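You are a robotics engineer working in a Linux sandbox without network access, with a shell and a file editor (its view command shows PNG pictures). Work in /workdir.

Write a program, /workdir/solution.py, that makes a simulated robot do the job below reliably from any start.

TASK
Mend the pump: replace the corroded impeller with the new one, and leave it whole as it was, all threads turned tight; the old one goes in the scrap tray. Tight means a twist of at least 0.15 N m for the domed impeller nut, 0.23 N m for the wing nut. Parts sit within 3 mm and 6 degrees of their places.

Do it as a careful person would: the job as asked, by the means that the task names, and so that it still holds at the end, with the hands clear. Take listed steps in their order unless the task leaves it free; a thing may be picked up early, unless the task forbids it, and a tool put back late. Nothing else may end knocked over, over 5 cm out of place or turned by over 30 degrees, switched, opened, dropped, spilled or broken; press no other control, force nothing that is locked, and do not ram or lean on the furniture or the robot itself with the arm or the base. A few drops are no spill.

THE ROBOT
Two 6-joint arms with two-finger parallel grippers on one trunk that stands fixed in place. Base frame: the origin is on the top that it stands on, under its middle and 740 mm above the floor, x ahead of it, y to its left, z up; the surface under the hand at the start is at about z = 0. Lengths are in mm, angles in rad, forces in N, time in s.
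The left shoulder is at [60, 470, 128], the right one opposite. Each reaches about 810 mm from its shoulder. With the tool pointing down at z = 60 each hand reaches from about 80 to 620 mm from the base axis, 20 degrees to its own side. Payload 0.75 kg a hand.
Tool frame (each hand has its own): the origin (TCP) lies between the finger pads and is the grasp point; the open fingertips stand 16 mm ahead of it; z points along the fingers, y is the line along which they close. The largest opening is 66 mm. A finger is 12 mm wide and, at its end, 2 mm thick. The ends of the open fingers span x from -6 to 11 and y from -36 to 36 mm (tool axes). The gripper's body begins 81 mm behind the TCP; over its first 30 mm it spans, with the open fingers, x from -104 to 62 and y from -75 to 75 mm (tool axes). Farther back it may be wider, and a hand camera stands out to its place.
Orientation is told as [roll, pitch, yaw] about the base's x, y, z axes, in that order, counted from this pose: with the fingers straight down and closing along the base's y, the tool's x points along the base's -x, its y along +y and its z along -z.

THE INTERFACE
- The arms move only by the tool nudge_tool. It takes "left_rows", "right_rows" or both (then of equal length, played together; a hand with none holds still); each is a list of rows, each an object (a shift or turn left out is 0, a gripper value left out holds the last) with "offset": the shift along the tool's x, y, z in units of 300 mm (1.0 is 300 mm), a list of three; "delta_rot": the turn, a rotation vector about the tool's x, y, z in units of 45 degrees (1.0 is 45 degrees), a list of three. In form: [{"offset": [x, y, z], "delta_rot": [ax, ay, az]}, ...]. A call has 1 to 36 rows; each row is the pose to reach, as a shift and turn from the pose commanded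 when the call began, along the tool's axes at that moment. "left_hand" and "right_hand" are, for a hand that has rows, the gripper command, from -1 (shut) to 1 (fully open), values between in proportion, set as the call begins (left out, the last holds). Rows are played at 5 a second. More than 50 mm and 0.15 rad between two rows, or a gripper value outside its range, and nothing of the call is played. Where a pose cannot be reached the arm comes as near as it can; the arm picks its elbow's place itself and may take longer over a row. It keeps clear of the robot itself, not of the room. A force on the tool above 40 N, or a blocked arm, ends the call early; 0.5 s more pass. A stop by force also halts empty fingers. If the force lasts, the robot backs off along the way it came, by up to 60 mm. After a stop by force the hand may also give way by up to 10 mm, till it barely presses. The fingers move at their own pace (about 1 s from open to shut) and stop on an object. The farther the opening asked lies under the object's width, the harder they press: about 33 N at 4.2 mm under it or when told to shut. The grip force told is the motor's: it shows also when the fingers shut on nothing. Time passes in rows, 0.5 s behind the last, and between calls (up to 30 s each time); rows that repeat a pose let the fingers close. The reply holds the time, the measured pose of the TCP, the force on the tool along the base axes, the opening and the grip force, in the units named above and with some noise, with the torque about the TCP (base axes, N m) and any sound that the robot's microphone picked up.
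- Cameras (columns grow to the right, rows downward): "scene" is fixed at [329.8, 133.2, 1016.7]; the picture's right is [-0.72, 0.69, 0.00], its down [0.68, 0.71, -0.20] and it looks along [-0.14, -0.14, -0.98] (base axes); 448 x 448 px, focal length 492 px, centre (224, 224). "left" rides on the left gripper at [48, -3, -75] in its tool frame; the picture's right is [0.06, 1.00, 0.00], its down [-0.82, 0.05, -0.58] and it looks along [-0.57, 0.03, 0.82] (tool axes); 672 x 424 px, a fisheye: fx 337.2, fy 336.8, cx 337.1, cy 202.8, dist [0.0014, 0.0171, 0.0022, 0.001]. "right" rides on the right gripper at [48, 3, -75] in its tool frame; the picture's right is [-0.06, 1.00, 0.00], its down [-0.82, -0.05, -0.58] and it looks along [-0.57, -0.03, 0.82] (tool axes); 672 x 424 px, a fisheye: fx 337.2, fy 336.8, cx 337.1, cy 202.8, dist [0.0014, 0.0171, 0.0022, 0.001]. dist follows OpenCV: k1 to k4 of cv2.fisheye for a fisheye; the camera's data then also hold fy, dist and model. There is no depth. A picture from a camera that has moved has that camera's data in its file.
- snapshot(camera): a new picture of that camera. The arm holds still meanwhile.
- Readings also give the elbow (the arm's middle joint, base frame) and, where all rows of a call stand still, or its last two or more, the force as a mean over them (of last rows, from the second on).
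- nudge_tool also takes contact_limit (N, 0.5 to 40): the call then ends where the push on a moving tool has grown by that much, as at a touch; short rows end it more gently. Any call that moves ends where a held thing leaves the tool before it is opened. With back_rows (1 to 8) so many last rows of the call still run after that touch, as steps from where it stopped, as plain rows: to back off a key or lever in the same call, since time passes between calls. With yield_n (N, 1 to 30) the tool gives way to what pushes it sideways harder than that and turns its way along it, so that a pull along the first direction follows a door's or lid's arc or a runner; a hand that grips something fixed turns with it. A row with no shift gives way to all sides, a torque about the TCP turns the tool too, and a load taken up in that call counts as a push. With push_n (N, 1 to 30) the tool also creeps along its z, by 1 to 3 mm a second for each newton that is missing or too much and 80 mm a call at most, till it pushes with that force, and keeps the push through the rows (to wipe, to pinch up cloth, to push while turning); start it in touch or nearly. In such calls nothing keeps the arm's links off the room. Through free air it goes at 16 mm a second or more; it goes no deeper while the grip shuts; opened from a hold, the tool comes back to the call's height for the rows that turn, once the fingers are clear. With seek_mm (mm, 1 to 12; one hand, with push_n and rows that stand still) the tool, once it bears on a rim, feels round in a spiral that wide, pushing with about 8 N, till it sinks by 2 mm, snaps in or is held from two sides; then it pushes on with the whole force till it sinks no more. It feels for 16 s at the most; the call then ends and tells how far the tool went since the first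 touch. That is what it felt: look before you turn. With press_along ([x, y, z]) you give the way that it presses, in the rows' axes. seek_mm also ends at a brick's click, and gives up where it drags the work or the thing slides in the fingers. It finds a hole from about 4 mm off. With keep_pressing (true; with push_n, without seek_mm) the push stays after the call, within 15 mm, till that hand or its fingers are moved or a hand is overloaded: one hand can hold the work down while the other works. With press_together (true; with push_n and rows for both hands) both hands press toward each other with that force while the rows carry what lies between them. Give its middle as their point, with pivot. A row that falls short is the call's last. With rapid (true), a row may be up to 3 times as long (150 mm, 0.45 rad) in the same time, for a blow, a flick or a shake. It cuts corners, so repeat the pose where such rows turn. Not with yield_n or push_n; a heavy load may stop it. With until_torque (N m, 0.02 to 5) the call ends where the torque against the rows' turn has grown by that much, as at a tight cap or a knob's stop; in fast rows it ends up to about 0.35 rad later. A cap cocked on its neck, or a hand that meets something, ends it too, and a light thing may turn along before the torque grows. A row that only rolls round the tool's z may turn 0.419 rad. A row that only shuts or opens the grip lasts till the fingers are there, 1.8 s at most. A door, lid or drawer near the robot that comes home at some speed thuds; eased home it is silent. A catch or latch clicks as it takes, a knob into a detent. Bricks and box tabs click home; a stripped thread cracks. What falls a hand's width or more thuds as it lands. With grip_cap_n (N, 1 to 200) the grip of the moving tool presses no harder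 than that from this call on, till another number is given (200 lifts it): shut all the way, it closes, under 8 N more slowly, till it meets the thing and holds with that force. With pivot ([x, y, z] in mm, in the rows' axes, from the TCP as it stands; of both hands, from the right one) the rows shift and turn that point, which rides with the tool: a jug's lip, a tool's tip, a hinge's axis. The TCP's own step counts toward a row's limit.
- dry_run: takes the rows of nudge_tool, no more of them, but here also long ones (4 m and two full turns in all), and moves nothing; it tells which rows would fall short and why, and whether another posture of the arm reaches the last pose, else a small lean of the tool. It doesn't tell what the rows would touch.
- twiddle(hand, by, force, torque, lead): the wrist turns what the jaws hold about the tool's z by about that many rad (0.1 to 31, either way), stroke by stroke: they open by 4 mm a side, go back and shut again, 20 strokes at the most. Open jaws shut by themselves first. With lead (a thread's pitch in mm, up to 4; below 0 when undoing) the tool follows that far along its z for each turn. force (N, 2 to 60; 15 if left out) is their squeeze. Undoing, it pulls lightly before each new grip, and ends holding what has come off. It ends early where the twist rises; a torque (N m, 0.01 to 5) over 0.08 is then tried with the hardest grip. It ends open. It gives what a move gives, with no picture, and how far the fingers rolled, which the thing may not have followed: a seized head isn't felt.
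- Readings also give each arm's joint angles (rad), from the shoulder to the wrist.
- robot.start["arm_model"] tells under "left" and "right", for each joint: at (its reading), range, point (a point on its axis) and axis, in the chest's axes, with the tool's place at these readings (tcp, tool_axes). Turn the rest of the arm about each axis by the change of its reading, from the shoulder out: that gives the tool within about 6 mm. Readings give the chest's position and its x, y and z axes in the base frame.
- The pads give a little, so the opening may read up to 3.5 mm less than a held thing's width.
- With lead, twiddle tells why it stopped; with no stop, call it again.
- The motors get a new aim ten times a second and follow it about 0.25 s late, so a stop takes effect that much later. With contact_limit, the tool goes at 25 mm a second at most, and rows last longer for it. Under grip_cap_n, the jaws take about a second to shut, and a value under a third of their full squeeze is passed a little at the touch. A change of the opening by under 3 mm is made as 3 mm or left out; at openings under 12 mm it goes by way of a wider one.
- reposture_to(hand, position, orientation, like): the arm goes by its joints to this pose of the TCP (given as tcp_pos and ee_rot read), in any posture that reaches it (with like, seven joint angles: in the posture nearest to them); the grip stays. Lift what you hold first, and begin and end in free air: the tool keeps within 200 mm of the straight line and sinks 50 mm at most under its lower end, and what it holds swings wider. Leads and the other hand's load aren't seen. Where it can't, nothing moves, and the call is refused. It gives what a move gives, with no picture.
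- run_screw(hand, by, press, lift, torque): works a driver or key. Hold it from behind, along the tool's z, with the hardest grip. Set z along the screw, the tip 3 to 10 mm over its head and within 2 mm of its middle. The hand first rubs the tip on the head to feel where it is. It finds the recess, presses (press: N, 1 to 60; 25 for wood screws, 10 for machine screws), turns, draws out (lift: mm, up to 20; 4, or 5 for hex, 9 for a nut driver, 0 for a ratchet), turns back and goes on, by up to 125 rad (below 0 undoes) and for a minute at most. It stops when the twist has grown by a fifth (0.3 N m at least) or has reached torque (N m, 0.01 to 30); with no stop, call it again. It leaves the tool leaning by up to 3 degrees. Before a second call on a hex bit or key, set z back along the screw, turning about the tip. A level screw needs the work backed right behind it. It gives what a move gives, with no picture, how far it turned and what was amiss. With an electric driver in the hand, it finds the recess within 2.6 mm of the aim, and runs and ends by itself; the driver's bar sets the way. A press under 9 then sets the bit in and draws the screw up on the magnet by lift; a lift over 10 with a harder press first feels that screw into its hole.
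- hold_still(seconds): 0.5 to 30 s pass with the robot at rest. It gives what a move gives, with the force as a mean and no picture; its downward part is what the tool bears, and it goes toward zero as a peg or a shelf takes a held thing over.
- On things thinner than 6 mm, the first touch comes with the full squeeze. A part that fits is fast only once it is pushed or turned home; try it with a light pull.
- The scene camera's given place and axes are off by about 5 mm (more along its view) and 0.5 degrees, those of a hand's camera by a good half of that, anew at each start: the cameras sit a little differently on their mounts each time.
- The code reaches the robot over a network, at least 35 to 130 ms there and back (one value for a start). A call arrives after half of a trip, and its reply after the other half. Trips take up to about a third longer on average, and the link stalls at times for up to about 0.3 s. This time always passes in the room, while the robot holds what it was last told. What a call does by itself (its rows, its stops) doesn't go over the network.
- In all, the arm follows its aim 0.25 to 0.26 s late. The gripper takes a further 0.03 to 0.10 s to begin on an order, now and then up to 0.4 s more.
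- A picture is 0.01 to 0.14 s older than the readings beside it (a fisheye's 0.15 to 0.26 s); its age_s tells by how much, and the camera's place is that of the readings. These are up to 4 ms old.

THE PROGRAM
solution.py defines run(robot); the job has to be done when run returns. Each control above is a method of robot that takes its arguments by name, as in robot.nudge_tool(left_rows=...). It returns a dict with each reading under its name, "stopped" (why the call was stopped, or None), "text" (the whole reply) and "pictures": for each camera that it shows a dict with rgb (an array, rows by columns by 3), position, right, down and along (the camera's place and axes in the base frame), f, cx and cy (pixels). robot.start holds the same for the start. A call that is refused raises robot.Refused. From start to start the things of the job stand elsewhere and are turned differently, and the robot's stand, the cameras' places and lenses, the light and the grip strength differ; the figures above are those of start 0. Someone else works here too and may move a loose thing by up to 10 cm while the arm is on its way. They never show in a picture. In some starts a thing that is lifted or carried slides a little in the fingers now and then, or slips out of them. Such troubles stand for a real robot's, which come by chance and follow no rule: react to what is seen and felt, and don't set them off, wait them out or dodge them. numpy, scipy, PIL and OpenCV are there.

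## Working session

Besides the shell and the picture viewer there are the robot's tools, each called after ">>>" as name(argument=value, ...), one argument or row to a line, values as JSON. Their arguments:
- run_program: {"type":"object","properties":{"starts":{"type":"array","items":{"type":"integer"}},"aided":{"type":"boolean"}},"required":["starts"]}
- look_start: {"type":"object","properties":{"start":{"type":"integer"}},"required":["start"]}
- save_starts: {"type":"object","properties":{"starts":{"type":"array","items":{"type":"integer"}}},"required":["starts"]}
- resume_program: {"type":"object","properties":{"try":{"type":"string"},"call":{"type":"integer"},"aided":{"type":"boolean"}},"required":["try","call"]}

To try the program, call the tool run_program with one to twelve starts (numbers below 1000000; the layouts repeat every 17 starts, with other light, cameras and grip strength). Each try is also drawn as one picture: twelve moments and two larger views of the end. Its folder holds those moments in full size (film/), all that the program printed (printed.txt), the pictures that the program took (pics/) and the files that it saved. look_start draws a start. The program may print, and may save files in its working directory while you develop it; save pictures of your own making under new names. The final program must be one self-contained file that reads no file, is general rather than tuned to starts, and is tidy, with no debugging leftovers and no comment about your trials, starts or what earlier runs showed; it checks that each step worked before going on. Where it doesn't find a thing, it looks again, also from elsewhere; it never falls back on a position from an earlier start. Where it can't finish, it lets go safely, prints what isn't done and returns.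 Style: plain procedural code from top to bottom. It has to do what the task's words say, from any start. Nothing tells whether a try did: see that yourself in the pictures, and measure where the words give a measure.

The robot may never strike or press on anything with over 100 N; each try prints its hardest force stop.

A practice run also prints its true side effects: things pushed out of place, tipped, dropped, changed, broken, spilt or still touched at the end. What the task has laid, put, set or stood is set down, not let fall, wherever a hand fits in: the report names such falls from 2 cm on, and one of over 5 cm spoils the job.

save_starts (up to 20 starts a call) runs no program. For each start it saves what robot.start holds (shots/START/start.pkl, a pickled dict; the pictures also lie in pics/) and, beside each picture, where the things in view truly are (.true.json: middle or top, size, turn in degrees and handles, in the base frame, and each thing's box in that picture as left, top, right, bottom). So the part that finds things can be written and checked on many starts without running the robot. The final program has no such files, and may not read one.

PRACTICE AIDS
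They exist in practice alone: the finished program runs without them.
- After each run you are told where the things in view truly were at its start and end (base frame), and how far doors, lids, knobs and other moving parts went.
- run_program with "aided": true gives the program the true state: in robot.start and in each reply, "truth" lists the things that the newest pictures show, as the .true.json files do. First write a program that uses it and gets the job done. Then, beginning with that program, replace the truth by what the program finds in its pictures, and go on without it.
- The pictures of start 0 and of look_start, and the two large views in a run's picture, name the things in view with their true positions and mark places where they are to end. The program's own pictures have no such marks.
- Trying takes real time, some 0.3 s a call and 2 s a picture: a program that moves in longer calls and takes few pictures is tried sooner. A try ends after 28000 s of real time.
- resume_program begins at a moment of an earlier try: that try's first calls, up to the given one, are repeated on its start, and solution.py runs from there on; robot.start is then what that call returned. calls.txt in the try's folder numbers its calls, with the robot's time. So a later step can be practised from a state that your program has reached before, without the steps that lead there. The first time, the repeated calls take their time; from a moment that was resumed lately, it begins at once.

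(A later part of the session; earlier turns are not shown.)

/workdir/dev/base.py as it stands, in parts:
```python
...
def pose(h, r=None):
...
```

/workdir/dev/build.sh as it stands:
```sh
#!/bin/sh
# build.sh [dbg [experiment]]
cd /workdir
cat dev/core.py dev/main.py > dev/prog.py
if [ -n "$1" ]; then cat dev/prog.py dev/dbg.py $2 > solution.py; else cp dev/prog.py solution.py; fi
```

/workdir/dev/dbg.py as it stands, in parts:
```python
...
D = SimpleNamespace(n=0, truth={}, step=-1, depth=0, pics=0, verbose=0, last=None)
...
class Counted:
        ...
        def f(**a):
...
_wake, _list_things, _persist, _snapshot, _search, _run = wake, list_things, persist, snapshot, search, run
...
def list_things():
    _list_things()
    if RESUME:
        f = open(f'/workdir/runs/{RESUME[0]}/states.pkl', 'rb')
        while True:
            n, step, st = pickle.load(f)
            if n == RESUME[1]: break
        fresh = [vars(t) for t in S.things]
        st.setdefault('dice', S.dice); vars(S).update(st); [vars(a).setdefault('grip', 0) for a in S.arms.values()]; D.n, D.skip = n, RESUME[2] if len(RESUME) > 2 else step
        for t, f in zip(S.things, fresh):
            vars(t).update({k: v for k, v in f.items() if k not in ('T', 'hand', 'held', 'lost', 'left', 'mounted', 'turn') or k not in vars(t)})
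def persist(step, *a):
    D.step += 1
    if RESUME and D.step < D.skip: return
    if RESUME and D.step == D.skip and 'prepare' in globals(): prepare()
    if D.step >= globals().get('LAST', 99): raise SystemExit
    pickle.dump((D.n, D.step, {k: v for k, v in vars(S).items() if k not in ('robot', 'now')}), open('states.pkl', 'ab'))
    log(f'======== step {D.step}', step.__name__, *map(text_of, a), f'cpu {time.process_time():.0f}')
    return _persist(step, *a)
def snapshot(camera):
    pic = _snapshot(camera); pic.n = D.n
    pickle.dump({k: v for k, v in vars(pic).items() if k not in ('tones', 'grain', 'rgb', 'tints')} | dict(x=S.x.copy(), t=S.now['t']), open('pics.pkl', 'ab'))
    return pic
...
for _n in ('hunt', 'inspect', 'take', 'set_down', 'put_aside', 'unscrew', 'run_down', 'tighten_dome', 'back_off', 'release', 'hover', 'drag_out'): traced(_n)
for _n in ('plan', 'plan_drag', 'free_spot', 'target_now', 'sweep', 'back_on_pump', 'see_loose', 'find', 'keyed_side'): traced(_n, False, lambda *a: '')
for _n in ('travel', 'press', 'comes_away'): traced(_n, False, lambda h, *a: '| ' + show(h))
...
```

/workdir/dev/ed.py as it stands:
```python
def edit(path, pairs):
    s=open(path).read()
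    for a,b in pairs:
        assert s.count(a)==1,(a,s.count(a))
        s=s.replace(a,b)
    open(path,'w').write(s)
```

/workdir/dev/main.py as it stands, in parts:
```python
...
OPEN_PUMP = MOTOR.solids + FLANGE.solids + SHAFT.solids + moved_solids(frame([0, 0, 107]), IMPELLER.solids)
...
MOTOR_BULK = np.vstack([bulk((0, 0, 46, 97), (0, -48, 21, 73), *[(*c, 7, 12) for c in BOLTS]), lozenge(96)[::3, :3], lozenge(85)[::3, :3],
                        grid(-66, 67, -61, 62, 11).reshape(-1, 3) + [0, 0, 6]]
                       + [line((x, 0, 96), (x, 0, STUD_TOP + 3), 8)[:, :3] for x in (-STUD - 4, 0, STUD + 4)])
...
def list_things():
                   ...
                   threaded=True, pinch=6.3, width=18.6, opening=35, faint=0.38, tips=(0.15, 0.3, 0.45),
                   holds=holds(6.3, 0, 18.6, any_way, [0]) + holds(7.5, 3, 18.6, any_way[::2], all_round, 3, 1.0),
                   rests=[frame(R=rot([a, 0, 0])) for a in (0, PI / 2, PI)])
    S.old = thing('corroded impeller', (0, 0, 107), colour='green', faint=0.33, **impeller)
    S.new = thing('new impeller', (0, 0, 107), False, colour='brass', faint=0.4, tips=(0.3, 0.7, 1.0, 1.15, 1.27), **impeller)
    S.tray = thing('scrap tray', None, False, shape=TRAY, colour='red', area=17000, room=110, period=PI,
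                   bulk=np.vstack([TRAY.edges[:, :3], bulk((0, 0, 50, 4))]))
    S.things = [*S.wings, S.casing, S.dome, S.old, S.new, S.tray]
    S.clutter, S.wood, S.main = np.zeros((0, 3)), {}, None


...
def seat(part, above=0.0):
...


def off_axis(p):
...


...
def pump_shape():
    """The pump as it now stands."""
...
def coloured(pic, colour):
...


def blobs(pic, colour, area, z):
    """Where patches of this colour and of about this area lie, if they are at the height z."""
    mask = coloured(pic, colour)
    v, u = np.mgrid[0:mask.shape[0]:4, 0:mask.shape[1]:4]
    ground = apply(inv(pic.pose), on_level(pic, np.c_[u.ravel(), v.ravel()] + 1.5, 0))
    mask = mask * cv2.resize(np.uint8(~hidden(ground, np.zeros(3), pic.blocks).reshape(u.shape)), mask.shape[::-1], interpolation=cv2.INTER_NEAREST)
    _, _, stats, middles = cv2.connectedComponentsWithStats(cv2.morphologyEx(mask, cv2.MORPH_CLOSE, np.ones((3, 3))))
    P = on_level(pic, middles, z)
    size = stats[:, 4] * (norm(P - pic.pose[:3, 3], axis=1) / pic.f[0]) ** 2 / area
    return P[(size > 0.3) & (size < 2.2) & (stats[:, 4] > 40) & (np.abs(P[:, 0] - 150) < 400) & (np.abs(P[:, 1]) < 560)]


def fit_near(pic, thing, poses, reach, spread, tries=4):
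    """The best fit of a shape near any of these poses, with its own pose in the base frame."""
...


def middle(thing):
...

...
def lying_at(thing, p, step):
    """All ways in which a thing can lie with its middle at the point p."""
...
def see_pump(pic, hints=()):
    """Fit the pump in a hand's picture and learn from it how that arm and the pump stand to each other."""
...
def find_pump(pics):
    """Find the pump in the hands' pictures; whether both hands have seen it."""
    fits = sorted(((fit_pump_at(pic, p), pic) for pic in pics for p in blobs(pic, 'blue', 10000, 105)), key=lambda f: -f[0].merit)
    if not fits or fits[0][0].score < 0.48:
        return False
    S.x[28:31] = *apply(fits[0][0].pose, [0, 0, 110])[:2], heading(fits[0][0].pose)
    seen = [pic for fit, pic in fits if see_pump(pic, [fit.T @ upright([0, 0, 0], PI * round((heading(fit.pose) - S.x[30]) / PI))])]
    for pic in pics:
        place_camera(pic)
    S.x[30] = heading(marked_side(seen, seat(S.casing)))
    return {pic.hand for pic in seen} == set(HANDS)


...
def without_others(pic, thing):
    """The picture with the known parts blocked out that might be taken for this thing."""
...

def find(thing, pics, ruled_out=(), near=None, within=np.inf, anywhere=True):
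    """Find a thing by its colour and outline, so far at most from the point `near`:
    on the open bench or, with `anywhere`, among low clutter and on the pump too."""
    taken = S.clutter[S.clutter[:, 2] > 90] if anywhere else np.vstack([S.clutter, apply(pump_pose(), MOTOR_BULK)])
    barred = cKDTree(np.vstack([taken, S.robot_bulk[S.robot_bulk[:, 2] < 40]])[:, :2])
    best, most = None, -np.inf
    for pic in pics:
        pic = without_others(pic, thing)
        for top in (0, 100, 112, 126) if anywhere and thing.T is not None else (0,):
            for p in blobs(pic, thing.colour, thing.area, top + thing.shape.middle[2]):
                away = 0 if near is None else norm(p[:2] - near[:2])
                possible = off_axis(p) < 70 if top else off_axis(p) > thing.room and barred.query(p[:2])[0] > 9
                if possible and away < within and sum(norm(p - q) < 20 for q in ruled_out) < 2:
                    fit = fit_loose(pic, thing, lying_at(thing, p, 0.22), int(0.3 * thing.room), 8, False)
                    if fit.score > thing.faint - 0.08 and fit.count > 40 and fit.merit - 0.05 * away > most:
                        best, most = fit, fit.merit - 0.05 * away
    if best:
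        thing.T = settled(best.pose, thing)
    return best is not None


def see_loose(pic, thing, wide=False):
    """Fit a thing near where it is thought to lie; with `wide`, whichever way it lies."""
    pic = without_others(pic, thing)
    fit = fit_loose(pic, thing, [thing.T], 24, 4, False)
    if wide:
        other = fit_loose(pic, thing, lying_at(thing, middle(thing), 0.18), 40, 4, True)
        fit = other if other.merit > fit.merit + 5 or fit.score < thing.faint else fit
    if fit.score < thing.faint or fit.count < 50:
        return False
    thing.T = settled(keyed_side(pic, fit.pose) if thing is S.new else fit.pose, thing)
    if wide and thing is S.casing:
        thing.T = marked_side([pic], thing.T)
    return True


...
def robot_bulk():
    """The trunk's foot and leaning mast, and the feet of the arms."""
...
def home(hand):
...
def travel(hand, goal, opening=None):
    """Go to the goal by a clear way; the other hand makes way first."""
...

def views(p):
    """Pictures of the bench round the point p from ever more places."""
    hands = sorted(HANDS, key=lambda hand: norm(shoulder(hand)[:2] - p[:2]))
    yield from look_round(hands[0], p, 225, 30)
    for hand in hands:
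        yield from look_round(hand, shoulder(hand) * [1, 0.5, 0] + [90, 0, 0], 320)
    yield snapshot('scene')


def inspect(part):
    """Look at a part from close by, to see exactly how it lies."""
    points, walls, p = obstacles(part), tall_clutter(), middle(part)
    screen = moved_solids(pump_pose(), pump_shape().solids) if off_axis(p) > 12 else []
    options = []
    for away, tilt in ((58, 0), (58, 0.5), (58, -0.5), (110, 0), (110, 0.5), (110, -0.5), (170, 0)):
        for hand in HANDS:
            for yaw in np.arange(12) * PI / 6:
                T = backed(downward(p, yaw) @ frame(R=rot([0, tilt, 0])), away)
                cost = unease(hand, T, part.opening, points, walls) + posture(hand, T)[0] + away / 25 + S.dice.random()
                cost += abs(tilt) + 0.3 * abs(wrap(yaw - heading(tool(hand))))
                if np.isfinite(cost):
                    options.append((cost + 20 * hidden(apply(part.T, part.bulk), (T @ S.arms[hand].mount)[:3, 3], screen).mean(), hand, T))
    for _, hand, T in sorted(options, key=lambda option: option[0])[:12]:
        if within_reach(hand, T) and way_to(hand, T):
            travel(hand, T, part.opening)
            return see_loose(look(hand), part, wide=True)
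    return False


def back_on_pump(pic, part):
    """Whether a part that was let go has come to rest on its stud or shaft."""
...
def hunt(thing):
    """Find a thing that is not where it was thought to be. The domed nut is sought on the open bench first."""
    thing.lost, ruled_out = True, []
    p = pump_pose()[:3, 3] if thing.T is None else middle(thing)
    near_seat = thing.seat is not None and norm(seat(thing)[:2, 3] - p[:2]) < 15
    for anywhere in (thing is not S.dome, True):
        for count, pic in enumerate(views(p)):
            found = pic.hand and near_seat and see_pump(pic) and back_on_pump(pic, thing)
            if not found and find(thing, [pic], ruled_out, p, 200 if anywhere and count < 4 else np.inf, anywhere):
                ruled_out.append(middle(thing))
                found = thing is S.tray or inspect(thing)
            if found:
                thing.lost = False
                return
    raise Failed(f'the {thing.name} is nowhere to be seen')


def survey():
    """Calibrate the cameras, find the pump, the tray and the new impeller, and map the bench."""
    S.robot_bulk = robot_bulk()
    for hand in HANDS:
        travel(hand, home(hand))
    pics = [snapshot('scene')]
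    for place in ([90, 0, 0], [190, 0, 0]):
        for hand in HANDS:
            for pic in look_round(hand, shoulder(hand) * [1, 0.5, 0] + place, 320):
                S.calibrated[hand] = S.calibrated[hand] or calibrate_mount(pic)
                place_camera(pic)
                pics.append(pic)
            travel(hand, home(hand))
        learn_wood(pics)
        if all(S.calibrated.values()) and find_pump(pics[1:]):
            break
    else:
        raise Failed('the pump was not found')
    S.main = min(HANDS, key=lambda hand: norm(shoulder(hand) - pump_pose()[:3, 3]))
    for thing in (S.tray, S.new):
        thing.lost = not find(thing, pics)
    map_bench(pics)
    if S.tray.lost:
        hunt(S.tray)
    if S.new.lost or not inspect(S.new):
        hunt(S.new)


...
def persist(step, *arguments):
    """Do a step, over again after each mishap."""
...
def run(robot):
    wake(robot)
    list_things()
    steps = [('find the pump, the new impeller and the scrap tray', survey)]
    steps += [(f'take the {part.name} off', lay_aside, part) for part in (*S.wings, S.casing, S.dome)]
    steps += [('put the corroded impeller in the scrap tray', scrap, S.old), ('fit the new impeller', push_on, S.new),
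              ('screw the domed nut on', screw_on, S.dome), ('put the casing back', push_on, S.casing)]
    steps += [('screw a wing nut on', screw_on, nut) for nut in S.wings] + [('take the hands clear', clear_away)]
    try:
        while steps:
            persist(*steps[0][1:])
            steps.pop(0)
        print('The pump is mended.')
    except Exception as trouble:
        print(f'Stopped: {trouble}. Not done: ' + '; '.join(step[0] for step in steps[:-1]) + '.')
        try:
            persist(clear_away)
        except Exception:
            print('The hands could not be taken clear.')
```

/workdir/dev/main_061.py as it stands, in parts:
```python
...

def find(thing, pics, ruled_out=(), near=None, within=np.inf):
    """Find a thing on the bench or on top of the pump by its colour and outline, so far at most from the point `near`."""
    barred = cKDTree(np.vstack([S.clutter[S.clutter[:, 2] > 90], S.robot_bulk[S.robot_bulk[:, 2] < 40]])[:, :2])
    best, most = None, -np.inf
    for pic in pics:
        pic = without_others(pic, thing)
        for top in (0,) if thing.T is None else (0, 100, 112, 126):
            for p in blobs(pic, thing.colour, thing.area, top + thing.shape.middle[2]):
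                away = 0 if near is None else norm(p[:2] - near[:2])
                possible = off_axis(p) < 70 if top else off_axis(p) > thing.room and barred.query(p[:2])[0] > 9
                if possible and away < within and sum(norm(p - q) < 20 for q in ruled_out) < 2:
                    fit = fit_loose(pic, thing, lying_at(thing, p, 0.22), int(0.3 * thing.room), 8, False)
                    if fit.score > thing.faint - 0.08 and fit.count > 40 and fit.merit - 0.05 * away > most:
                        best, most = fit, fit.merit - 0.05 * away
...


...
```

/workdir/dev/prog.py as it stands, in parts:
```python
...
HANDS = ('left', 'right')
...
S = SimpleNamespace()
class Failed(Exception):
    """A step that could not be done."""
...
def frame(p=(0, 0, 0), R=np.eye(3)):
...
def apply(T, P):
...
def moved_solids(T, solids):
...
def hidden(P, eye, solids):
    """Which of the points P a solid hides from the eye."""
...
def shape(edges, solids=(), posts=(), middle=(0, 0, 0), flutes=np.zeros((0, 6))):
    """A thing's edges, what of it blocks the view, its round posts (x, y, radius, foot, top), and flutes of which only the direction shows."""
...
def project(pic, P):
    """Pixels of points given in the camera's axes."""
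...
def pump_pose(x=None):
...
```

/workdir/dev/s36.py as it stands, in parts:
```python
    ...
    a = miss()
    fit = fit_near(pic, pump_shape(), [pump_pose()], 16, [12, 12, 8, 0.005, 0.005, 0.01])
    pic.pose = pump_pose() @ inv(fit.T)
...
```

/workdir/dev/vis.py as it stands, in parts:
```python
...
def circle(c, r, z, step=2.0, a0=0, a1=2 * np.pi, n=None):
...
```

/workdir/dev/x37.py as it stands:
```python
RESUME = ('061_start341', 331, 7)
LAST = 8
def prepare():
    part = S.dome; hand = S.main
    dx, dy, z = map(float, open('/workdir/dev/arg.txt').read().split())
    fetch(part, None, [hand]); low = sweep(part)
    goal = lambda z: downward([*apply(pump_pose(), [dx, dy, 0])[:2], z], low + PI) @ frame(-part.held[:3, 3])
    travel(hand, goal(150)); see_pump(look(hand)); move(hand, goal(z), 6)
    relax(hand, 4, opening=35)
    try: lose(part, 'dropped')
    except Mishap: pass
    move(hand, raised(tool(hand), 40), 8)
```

```bash
cd /workdir/dev; python - <<'EOF'
from ed import edit
edit('main.py', [
 ('''def blobs(pic, colour, area, z):
    """Where patches of this colour and of about this area lie, if they are at the height z."""
    mask = coloured(pic, colour)
''', '''def blobs(pic, mask, area, z):
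    """Where the mask's patches of about this area lie, if they are at the height z."""
'''),
 ("blobs(pic, 'blue', 10000, 105)", "blobs(pic, coloured(pic, 'blue'), 10000, 105)"),
 ('''def find(thing, pics, ruled_out=(), near=None, within=np.inf, anywhere=True):
    """Find a thing by its colour and outline, so far at most from the point `near`:
    on the open bench or, with `anywhere`, among low clutter and on the pump too."""
    taken = S.clutter[S.clutter[:, 2] > 90] if anywhere else np.vstack([S.clutter, apply(pump_pose(), MOTOR_BULK)])
    barred = cKDTree(np.vstack([taken, S.robot_bulk[S.robot_bulk[:, 2] < 40]])[:, :2])
    best, most = None, -np.inf
    for pic in pics:
        pic = without_others(pic, thing)
        for top in (0, 100, 112, 126) if anywhere and thing.T is not None else (0,):
            for p in blobs(pic, thing.colour, thing.area, top + thing.shape.middle[2]):
''', '''def find(thing, pics, ruled_out=(), near=None, within=np.inf):
    """Find a thing on the bench or on top of the pump by its colour and outline, so far at most from the point `near`."""
    barred = cKDTree(np.vstack([S.clutter[S.clutter[:, 2] > 90], S.robot_bulk[S.robot_bulk[:, 2] < 40]])[:, :2])
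    best, most = None, -np.inf
    for pic in pics:
        pic = without_others(pic, thing)
        for top in (0,) if thing.T is None else (0, 100, 112, 126):
            for p in blobs(pic, coloured(pic, thing.colour), thing.area, top + thing.shape.middle[2]):
'''),
 ("lying_at(thing, middle(thing), 0.18), 40, 4, True)", "lying_at(thing, middle(thing), 0.18), 52, 4, True)"),
 ('''def views(p):
''', '''def overview():
    """A picture of the whole bench, with the hands out of the way."""
    for hand in HANDS:
        travel(hand, home(hand))
    pic = snapshot('scene')
    pic.pose = S.scenes[0].pose if S.scenes else pic.pose
    return pic


def newcomers(part):
    """Where the scene camera shows something of the part's size, off its seat, that was there neither at first nor before this step."""
    pic = overview()
    changes = [pic.tones - earlier.tones for earlier in S.scenes]
    new = np.uint8(np.min([norm(change - np.median(change, (0, 1)), axis=2) for change in changes], 0) > 25)
    own = apply(inv(pic.pose) @ seat(part), part.shape.middle)
    cv2.circle(new, project(pic, own)[0].astype(int).tolist(), int((part.room - 25) * pic.f[0] / own[2]), 0, -1)
    low, high = (blobs(pic, new, 1.3 * part.area, top + part.shape.middle[2]) for top in (0, 110))
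    low = low[~hidden(low, pic.pose[:3, 3], moved_solids(pump_pose(), OPEN_PUMP))]
    return [*low, *[p for p in high if off_axis(p) < 70]]


def views(p):
'''),
 ("    yield snapshot('scene')\n", "    yield overview()\n"),
 ('''    """Find a thing that is not where it was thought to be. The domed nut is sought on the open bench first."""
''', '''    """Find a thing that is not where it was thought to be: where the scene has changed, else by its looks."""
'''),
 ('''    for anywhere in (thing is not S.dome, True):
        for count, pic in enumerate(views(p)):
            found = pic.hand and near_seat and see_pump(pic) and back_on_pump(pic, thing)
            if not found and find(thing, [pic], ruled_out, p, 200 if anywhere and count < 4 else np.inf, anywhere):
                ruled_out.append(middle(thing))
                found = thing is S.tray or inspect(thing)
            if found:
                thing.lost = False
                return
    raise Failed(f'the {thing.name} is nowhere to be seen')
''', '''    for place in sorted(newcomers(thing) if thing.seat else [], key=lambda place: norm(place - p))[:4]:
        thing.T = frame(place - thing.shape.middle)
        if inspect(thing):
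            thing.lost = False
            return
    for count, pic in enumerate(views(p)):
        if pic.hand and near_seat and see_pump(pic) and back_on_pump(pic, thing):
            break
        if find(thing, [pic], ruled_out, p, 200 if count < 4 else np.inf):
            ruled_out.append(middle(thing))
            if thing is S.tray or inspect(thing):
                break
    else:
        raise Failed(f'the {thing.name} is nowhere to be seen')
    thing.lost = False
'''),
 ('''    for hand in HANDS:
        travel(hand, home(hand))
    pics = [snapshot('scene')]
''', '''    pics = [overview()]
'''),
 ('''    for thing in (S.tray, S.new):
        thing.lost''', '''    fit = fit_near(pics[0], pump_shape(), [pump_pose()], 26, [12, 12, 8, 0.005, 0.005, 0.01])
    if fit.score > 0.5:
        pics[0].pose = pump_pose() @ inv(fit.T)
    S.scenes = pics[:1]
    for thing in (S.tray, S.new):
        thing.lost'''),
 ("S.clutter, S.wood, S.main = np.zeros((0, 3)), {}, None", "S.clutter, S.wood, S.scenes, S.main = np.zeros((0, 3)), {}, [], None"),
 ('''for nut in S.wings] + [('take the hands clear', clear_away)]
''', '''for nut in S.wings]
'''),
 ('''            steps.pop(0)
''', '''            steps.pop(0)
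            S.scenes[1:] = [persist(overview)]
'''),
 ("for step in steps[:-1])", "for step in steps)")])
edit('dbg.py', [("def persist(step, *a):\n", "def persist(step, *a):\n    if step is overview: return S.scenes[-1] if RESUME and D.step < D.skip else _persist(step)\n"),
  ("for _n in ('plan', ", "for _n in ('newcomers', 'plan', "),
  ("        st.setdefault('dice', S.dice)", "        st.setdefault('scenes', [None]); st.setdefault('dice', S.dice)"),
  ("    if RESUME and D.step == D.skip and 'prepare'", """    if RESUME and D.step == D.skip and S.scenes[0] is None:
        import glob
        first = overview_plain(); first.rgb = cv2.imread(sorted(glob.glob(f'/workdir/runs/{RESUME[0]}/pics/0*_scene.png'))[1])[:, :, ::-1]
        first.tones = cv2.GaussianBlur(16 * np.sqrt(first.rgb.astype(np.float32) + 4), (0, 0), 0.7)
        keep = [(t.mounted, t.left) for t in S.things]; S.casing.mounted = True
        fit = fit_near(first, pump_shape(), [pump_pose()], 26, [12, 12, 8, 0.005, 0.005, 0.01]); first.pose = pump_pose() @ inv(fit.T)
        for t, k in zip(S.things, keep): t.mounted, t.left = k
        S.scenes = [first]; S.scenes.append(overview())
    if RESUME and D.step == D.skip and 'prepare'"""),
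  ("def snapshot(camera):\n", "def overview_plain(): return snapshot('scene')\ndef snapshot(camera):\n")])
EOF
sed -i 's/\[pump_pose()\], 16,/[pump_pose()], 26,/; s/blobs(pic, .brass., /blobs(pic, coloured(pic, "brass"), /' s36.py; ./build.sh dbg dev/x37.py; python s36.py | head -3; sed -n '/^def run/,$p' main.py
```

```text
057_start324 0.82 448 [-15.22 -18.14] [-3.71 -5.12] 147
057_start325 0.32 458 [-8.52  8.7 ] [42.9  45.95] 321
057_start326 0.73 484 [-5.74  2.99] [-1.8  -3.05] 283
def run_down(part, low, step, rise):
    """Turn a nut in, in these steps near its seat, until the twist has risen by so much; gives the twist of the free thread."""
    idle, angle = [], 0.0
    while part.left > -3 * PI:
        if angle < 0.05:
            regrip(part, low, PI)
            angle = PI + lag(part, low)
        turn = min(angle, max(part.left - 0.5, step))
        twist_felt = stroke(part, turn, until_torque=0.35) if turn > step else stroke(part, turn, step)
        angle -= turn
        if len(idle) > 2 and twist_felt > np.median(idle) + rise:
            if part.left > 2 * PI:
                raise Mishap('it binds before its seat')
            return np.median(idle)
        if turn > step:
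            idle.append(twist_felt)
    raise Mishap('it does not come to bear')


def tighten_dome(part, low, idle):
    """The round nut slips in the fingers, so it gets their full twist in short strokes, each from a new grip."""
    firm = 0
    for tries in range(10):
        regrip(part, low, 1.0)
        firm += stroke(part, 0.36) > idle + 0.16
        if firm >= 3 and tries >= 3:
            return
    if not firm:
        print('The domed nut slips in the fingers and may not be tight enough.')


# ---------------------------------------------------------------- the job

def lay_aside(part):
    if part.lost:
        hunt(part)
    if part.mounted or part.hand or not in_the_open(part, part.T):
        fetch(part, free_spot(part, [S.main]), [S.main])
        put_aside(part, [S.main])


def scrap(part):
    """Set the part down in the tray, and see that the tray's floor lies all round it."""
    floor = lambda: np.array([*S.tray.T[:2, 3], 4])
    if S.tray.lost:
        hunt(S.tray)
    hand = min(HANDS, key=lambda hand: norm(shoulder(hand) - floor()))
    T = fetch(part, floor(), [hand])
    if shows(hover(part, T, 110), 'red', bulk((*floor()[:2], 45, 0)))[0] < 0.6:
        hunt(S.tray)
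        T = fetch(part, floor(), [hand])
    set_down(part, T)
    if shows(look(hand), 'red', arc(middle(part), 35, 4, 40)[:, :3])[0] < 0.6:
        hunt(S.tray)
        if (np.abs(apply(inv(S.tray.T), middle(part))[:2]) > [55, 45]).any():
            raise Mishap('it has missed the tray')


def push_on(part):
    """Slide the impeller over its key, or the casing over its studs, down to the seat."""
    fetch(part, None)
    hand = part.hand
    for x, y, turn in ((0, 0, 0), (0, 0, 0), (0.7, 0, 0.06), (-0.7, 0, -0.06), (0, 0.7, -0.12), (0, -0.7, 0.12)):
        offset = upright([x, y, 0], turn if part is S.new else 0.1 * turn)
        goal = lambda z: at_height(seat(part), z) @ offset @ inv(part.held)
        line_up(part, goal, STUD_TOP + 4)
        if part is S.new:
            move(hand, goal(129), 4)
            trim(hand, goal(129), 2.5, part.held[:3, 3])
        press(hand, 7)
        look(hand)
        if where(part)[2, 3] < part.seat[2] + 4.5:
            break
        move(hand, at_height(tool(hand), goal(STUD_TOP + 10)[2, 3]), 4, free=False)
    else:
        put_aside(part, {hand, S.main})
        part.lost = True
        raise Mishap('it does not go down to its seat')
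    release(part)
    if not seen_seated(part, hand):
        part.lost = True
        raise Mishap('it does not sit on its seat')


def screw_on(part):
    """Start a nut on its thread, run it down and tighten it."""
    hand = S.main
    fetch(part, None, [hand])
    low = sweep(part)
    for x, y in ((0, 0), (0, 0), (0.8, 0), (-0.8, 0), (0, 0.8), (0, -0.8)):
        goal = lambda z: downward([*seat(part)[:2, 3], z], low + PI) @ frame([x, y, 0] - part.held[:3, 3])
        line_up(part, goal, STUD_TOP + 4)
        press(hand, 5)
        roll(hand, PI, PITCH, 0.2)
        relax(hand)
        if not comes_away(hand):
            break
        move(hand, raised(tool(hand), 14), 4, free=False)
    else:
        put_aside(part, [hand])
        part.lost = True
        raise Mishap('it does not catch the thread')
    part.turn = heading(where(part)) - heading(seat(part))
    part.hand, part.mounted, part.left = None, True, THREAD - PI
    if part is S.dome:
        tighten_dome(part, low, run_down(part, low, 0.4, 0.12))
    else:
        run_down(part, low, 0.12, 0.36)
    part.left = 0.0
    relax(hand, 4, opening=part.opening)
    move(hand, raised(tool(hand), 32), 10)
    if not seen_seated(part, hand):
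        raise Mishap('it does not sit on its seat')
    part.left = 0.0


def back_off():
    """After a mishap: open the empty hands and rise clear. A load that is stuck fast is let go."""
    for hand in HANDS:
        part, z = load(hand), tool(hand)[2, 3]
        rise = min(50, level(part) - z)
        if rise > 5:
            if not part:
                relax(hand, 4, opening=max(41, S.now[hand + '_width'] + 12))
            force = move(hand, raised(tool(hand), rise), 6, free=False)[hand + '_wrist_force'][2]
            if part and force < -15 and tool(hand)[2, 3] < z + rise / 2:
                relax(hand, 2)
                lose(part, 'is stuck')


def persist(step, *arguments):
    """Do a step, over again after each mishap."""
    for tries in range(12):
        try:
            if tries:
                back_off()
            return step(*arguments)
        except (Mishap, ValueError, S.robot.Refused) as mishap:
            print(f'Mishap: {mishap}.')
    raise Failed('it went wrong too often')


def clear_away():
    """Set down whatever is still held and take both hands out of the way."""
    for hand in HANDS:
        if load(hand):
            put_aside(load(hand), [hand])
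    back_off()
    for hand in HANDS:
        travel(hand, home(hand))


def run(robot):
    wake(robot)
    list_things()
    steps = [('find the pump, the new impeller and the scrap tray', survey)]
    steps += [(f'take the {part.name} off', lay_aside, part) for part in (*S.wings, S.casing, S.dome)]
    steps += [('put the corroded impeller in the scrap tray', scrap, S.old), ('fit the new impeller', push_on, S.new),
              ('screw the domed nut on', screw_on, S.dome), ('put the casing back', push_on, S.casing)]
    steps += [('screw a wing nut on', screw_on, nut) for nut in S.wings]
    try:
        while steps:
            persist(*steps[0][1:])
            steps.pop(0)
            S.scenes[1:] = [persist(overview)]
        print('The pump is mended.')
    except Exception as trouble:
        print(f'Stopped: {trouble}. Not done: ' + '; '.join(step[0] for step in steps) + '.')
        try:
            persist(clear_away)
        except Exception:
            print('The hands could not be taken clear.')
```

>>> resume_program(
  try="061_start341",
  call=331,
  aided=true,
)

```text
start 341: the program ran to its end; ended at 1258 s after 403 calls; force stops 0; side effects: pm nut is still touched; picture: runs/065_start341/film.png
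truly, at the start (base frame, mm): new impeller middle [209.0, -68.0, 10.0], turned 82.0 degrees; blue pump casing middle [172.0, 70.0, 125.0], turned -90.0 degrees; domed impeller nut middle [160.0, 70.0, 136.0], turned -90.0 degrees; wing nut middle [160.0, 128.0, 138.0], turned -90.0 degrees; wing nut middle [160.0, 12.0, 138.0], turned -90.0 degrees; corroded impeller middle [160.0, 70.0, 117.0], turned -90.0 degrees; scrap top [262.0, -269.0, 4.0], turned -115.0 degrees; pump leaflet middle [464.0, 76.0, 133.0], turned -100.0 degrees; scrap tray middle [262.0, -269.0, 16.0], turned -115.0 degrees; twenty tooth gear middle [400.0, 350.0, 10.0], turned -82.0 degrees
truly, at the end (base frame, mm): new impeller middle [160.0, 70.0, 117.0], turned -91.0 degrees; blue pump casing middle [83.0, 238.0, 29.0], turned -91.0 degrees; domed impeller nut middle [128.0, -119.0, 54.0], turned 82.0 degrees; wing nut middle [239.0, 336.0, 11.0], turned 61.0 degrees; wing nut middle [260.0, 237.0, 11.0], turned 58.0 degrees; corroded impeller middle [265.0, -271.0, 14.0], turned 179.0 degrees; scrap top [262.0, -269.0, 4.0], turned -115.0 degrees; scrap tray middle [262.0, -269.0, 16.0], turned -115.0 degrees; twenty tooth gear middle [400.0, 350.0, 10.0], turned -82.0 degrees; pump leaflet middle [464.0, 76.0, 133.0], turned -100.0 degrees
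[395] Mishap: the domed nut lies otherwise than it seemed.
[399] Mishap: the domed nut lies otherwise than it seemed.
[537] Mishap: the domed nut is not where it was.
[548] Mishap: the domed nut is not where it was.
[734] Stopped: the domed nut cannot be brought to its place. Not done: screw the domed nut on; put the casing back; screw a wing nut on; screw a wing nut on.
end t 1258.3 calls 734 cpu 107
```

```bash
cd /workdir/dev; wc -l core.py main.py dbg.py
```

```text
  679 core.py
 1267 main.py
  109 dbg.py
 2055 total
```

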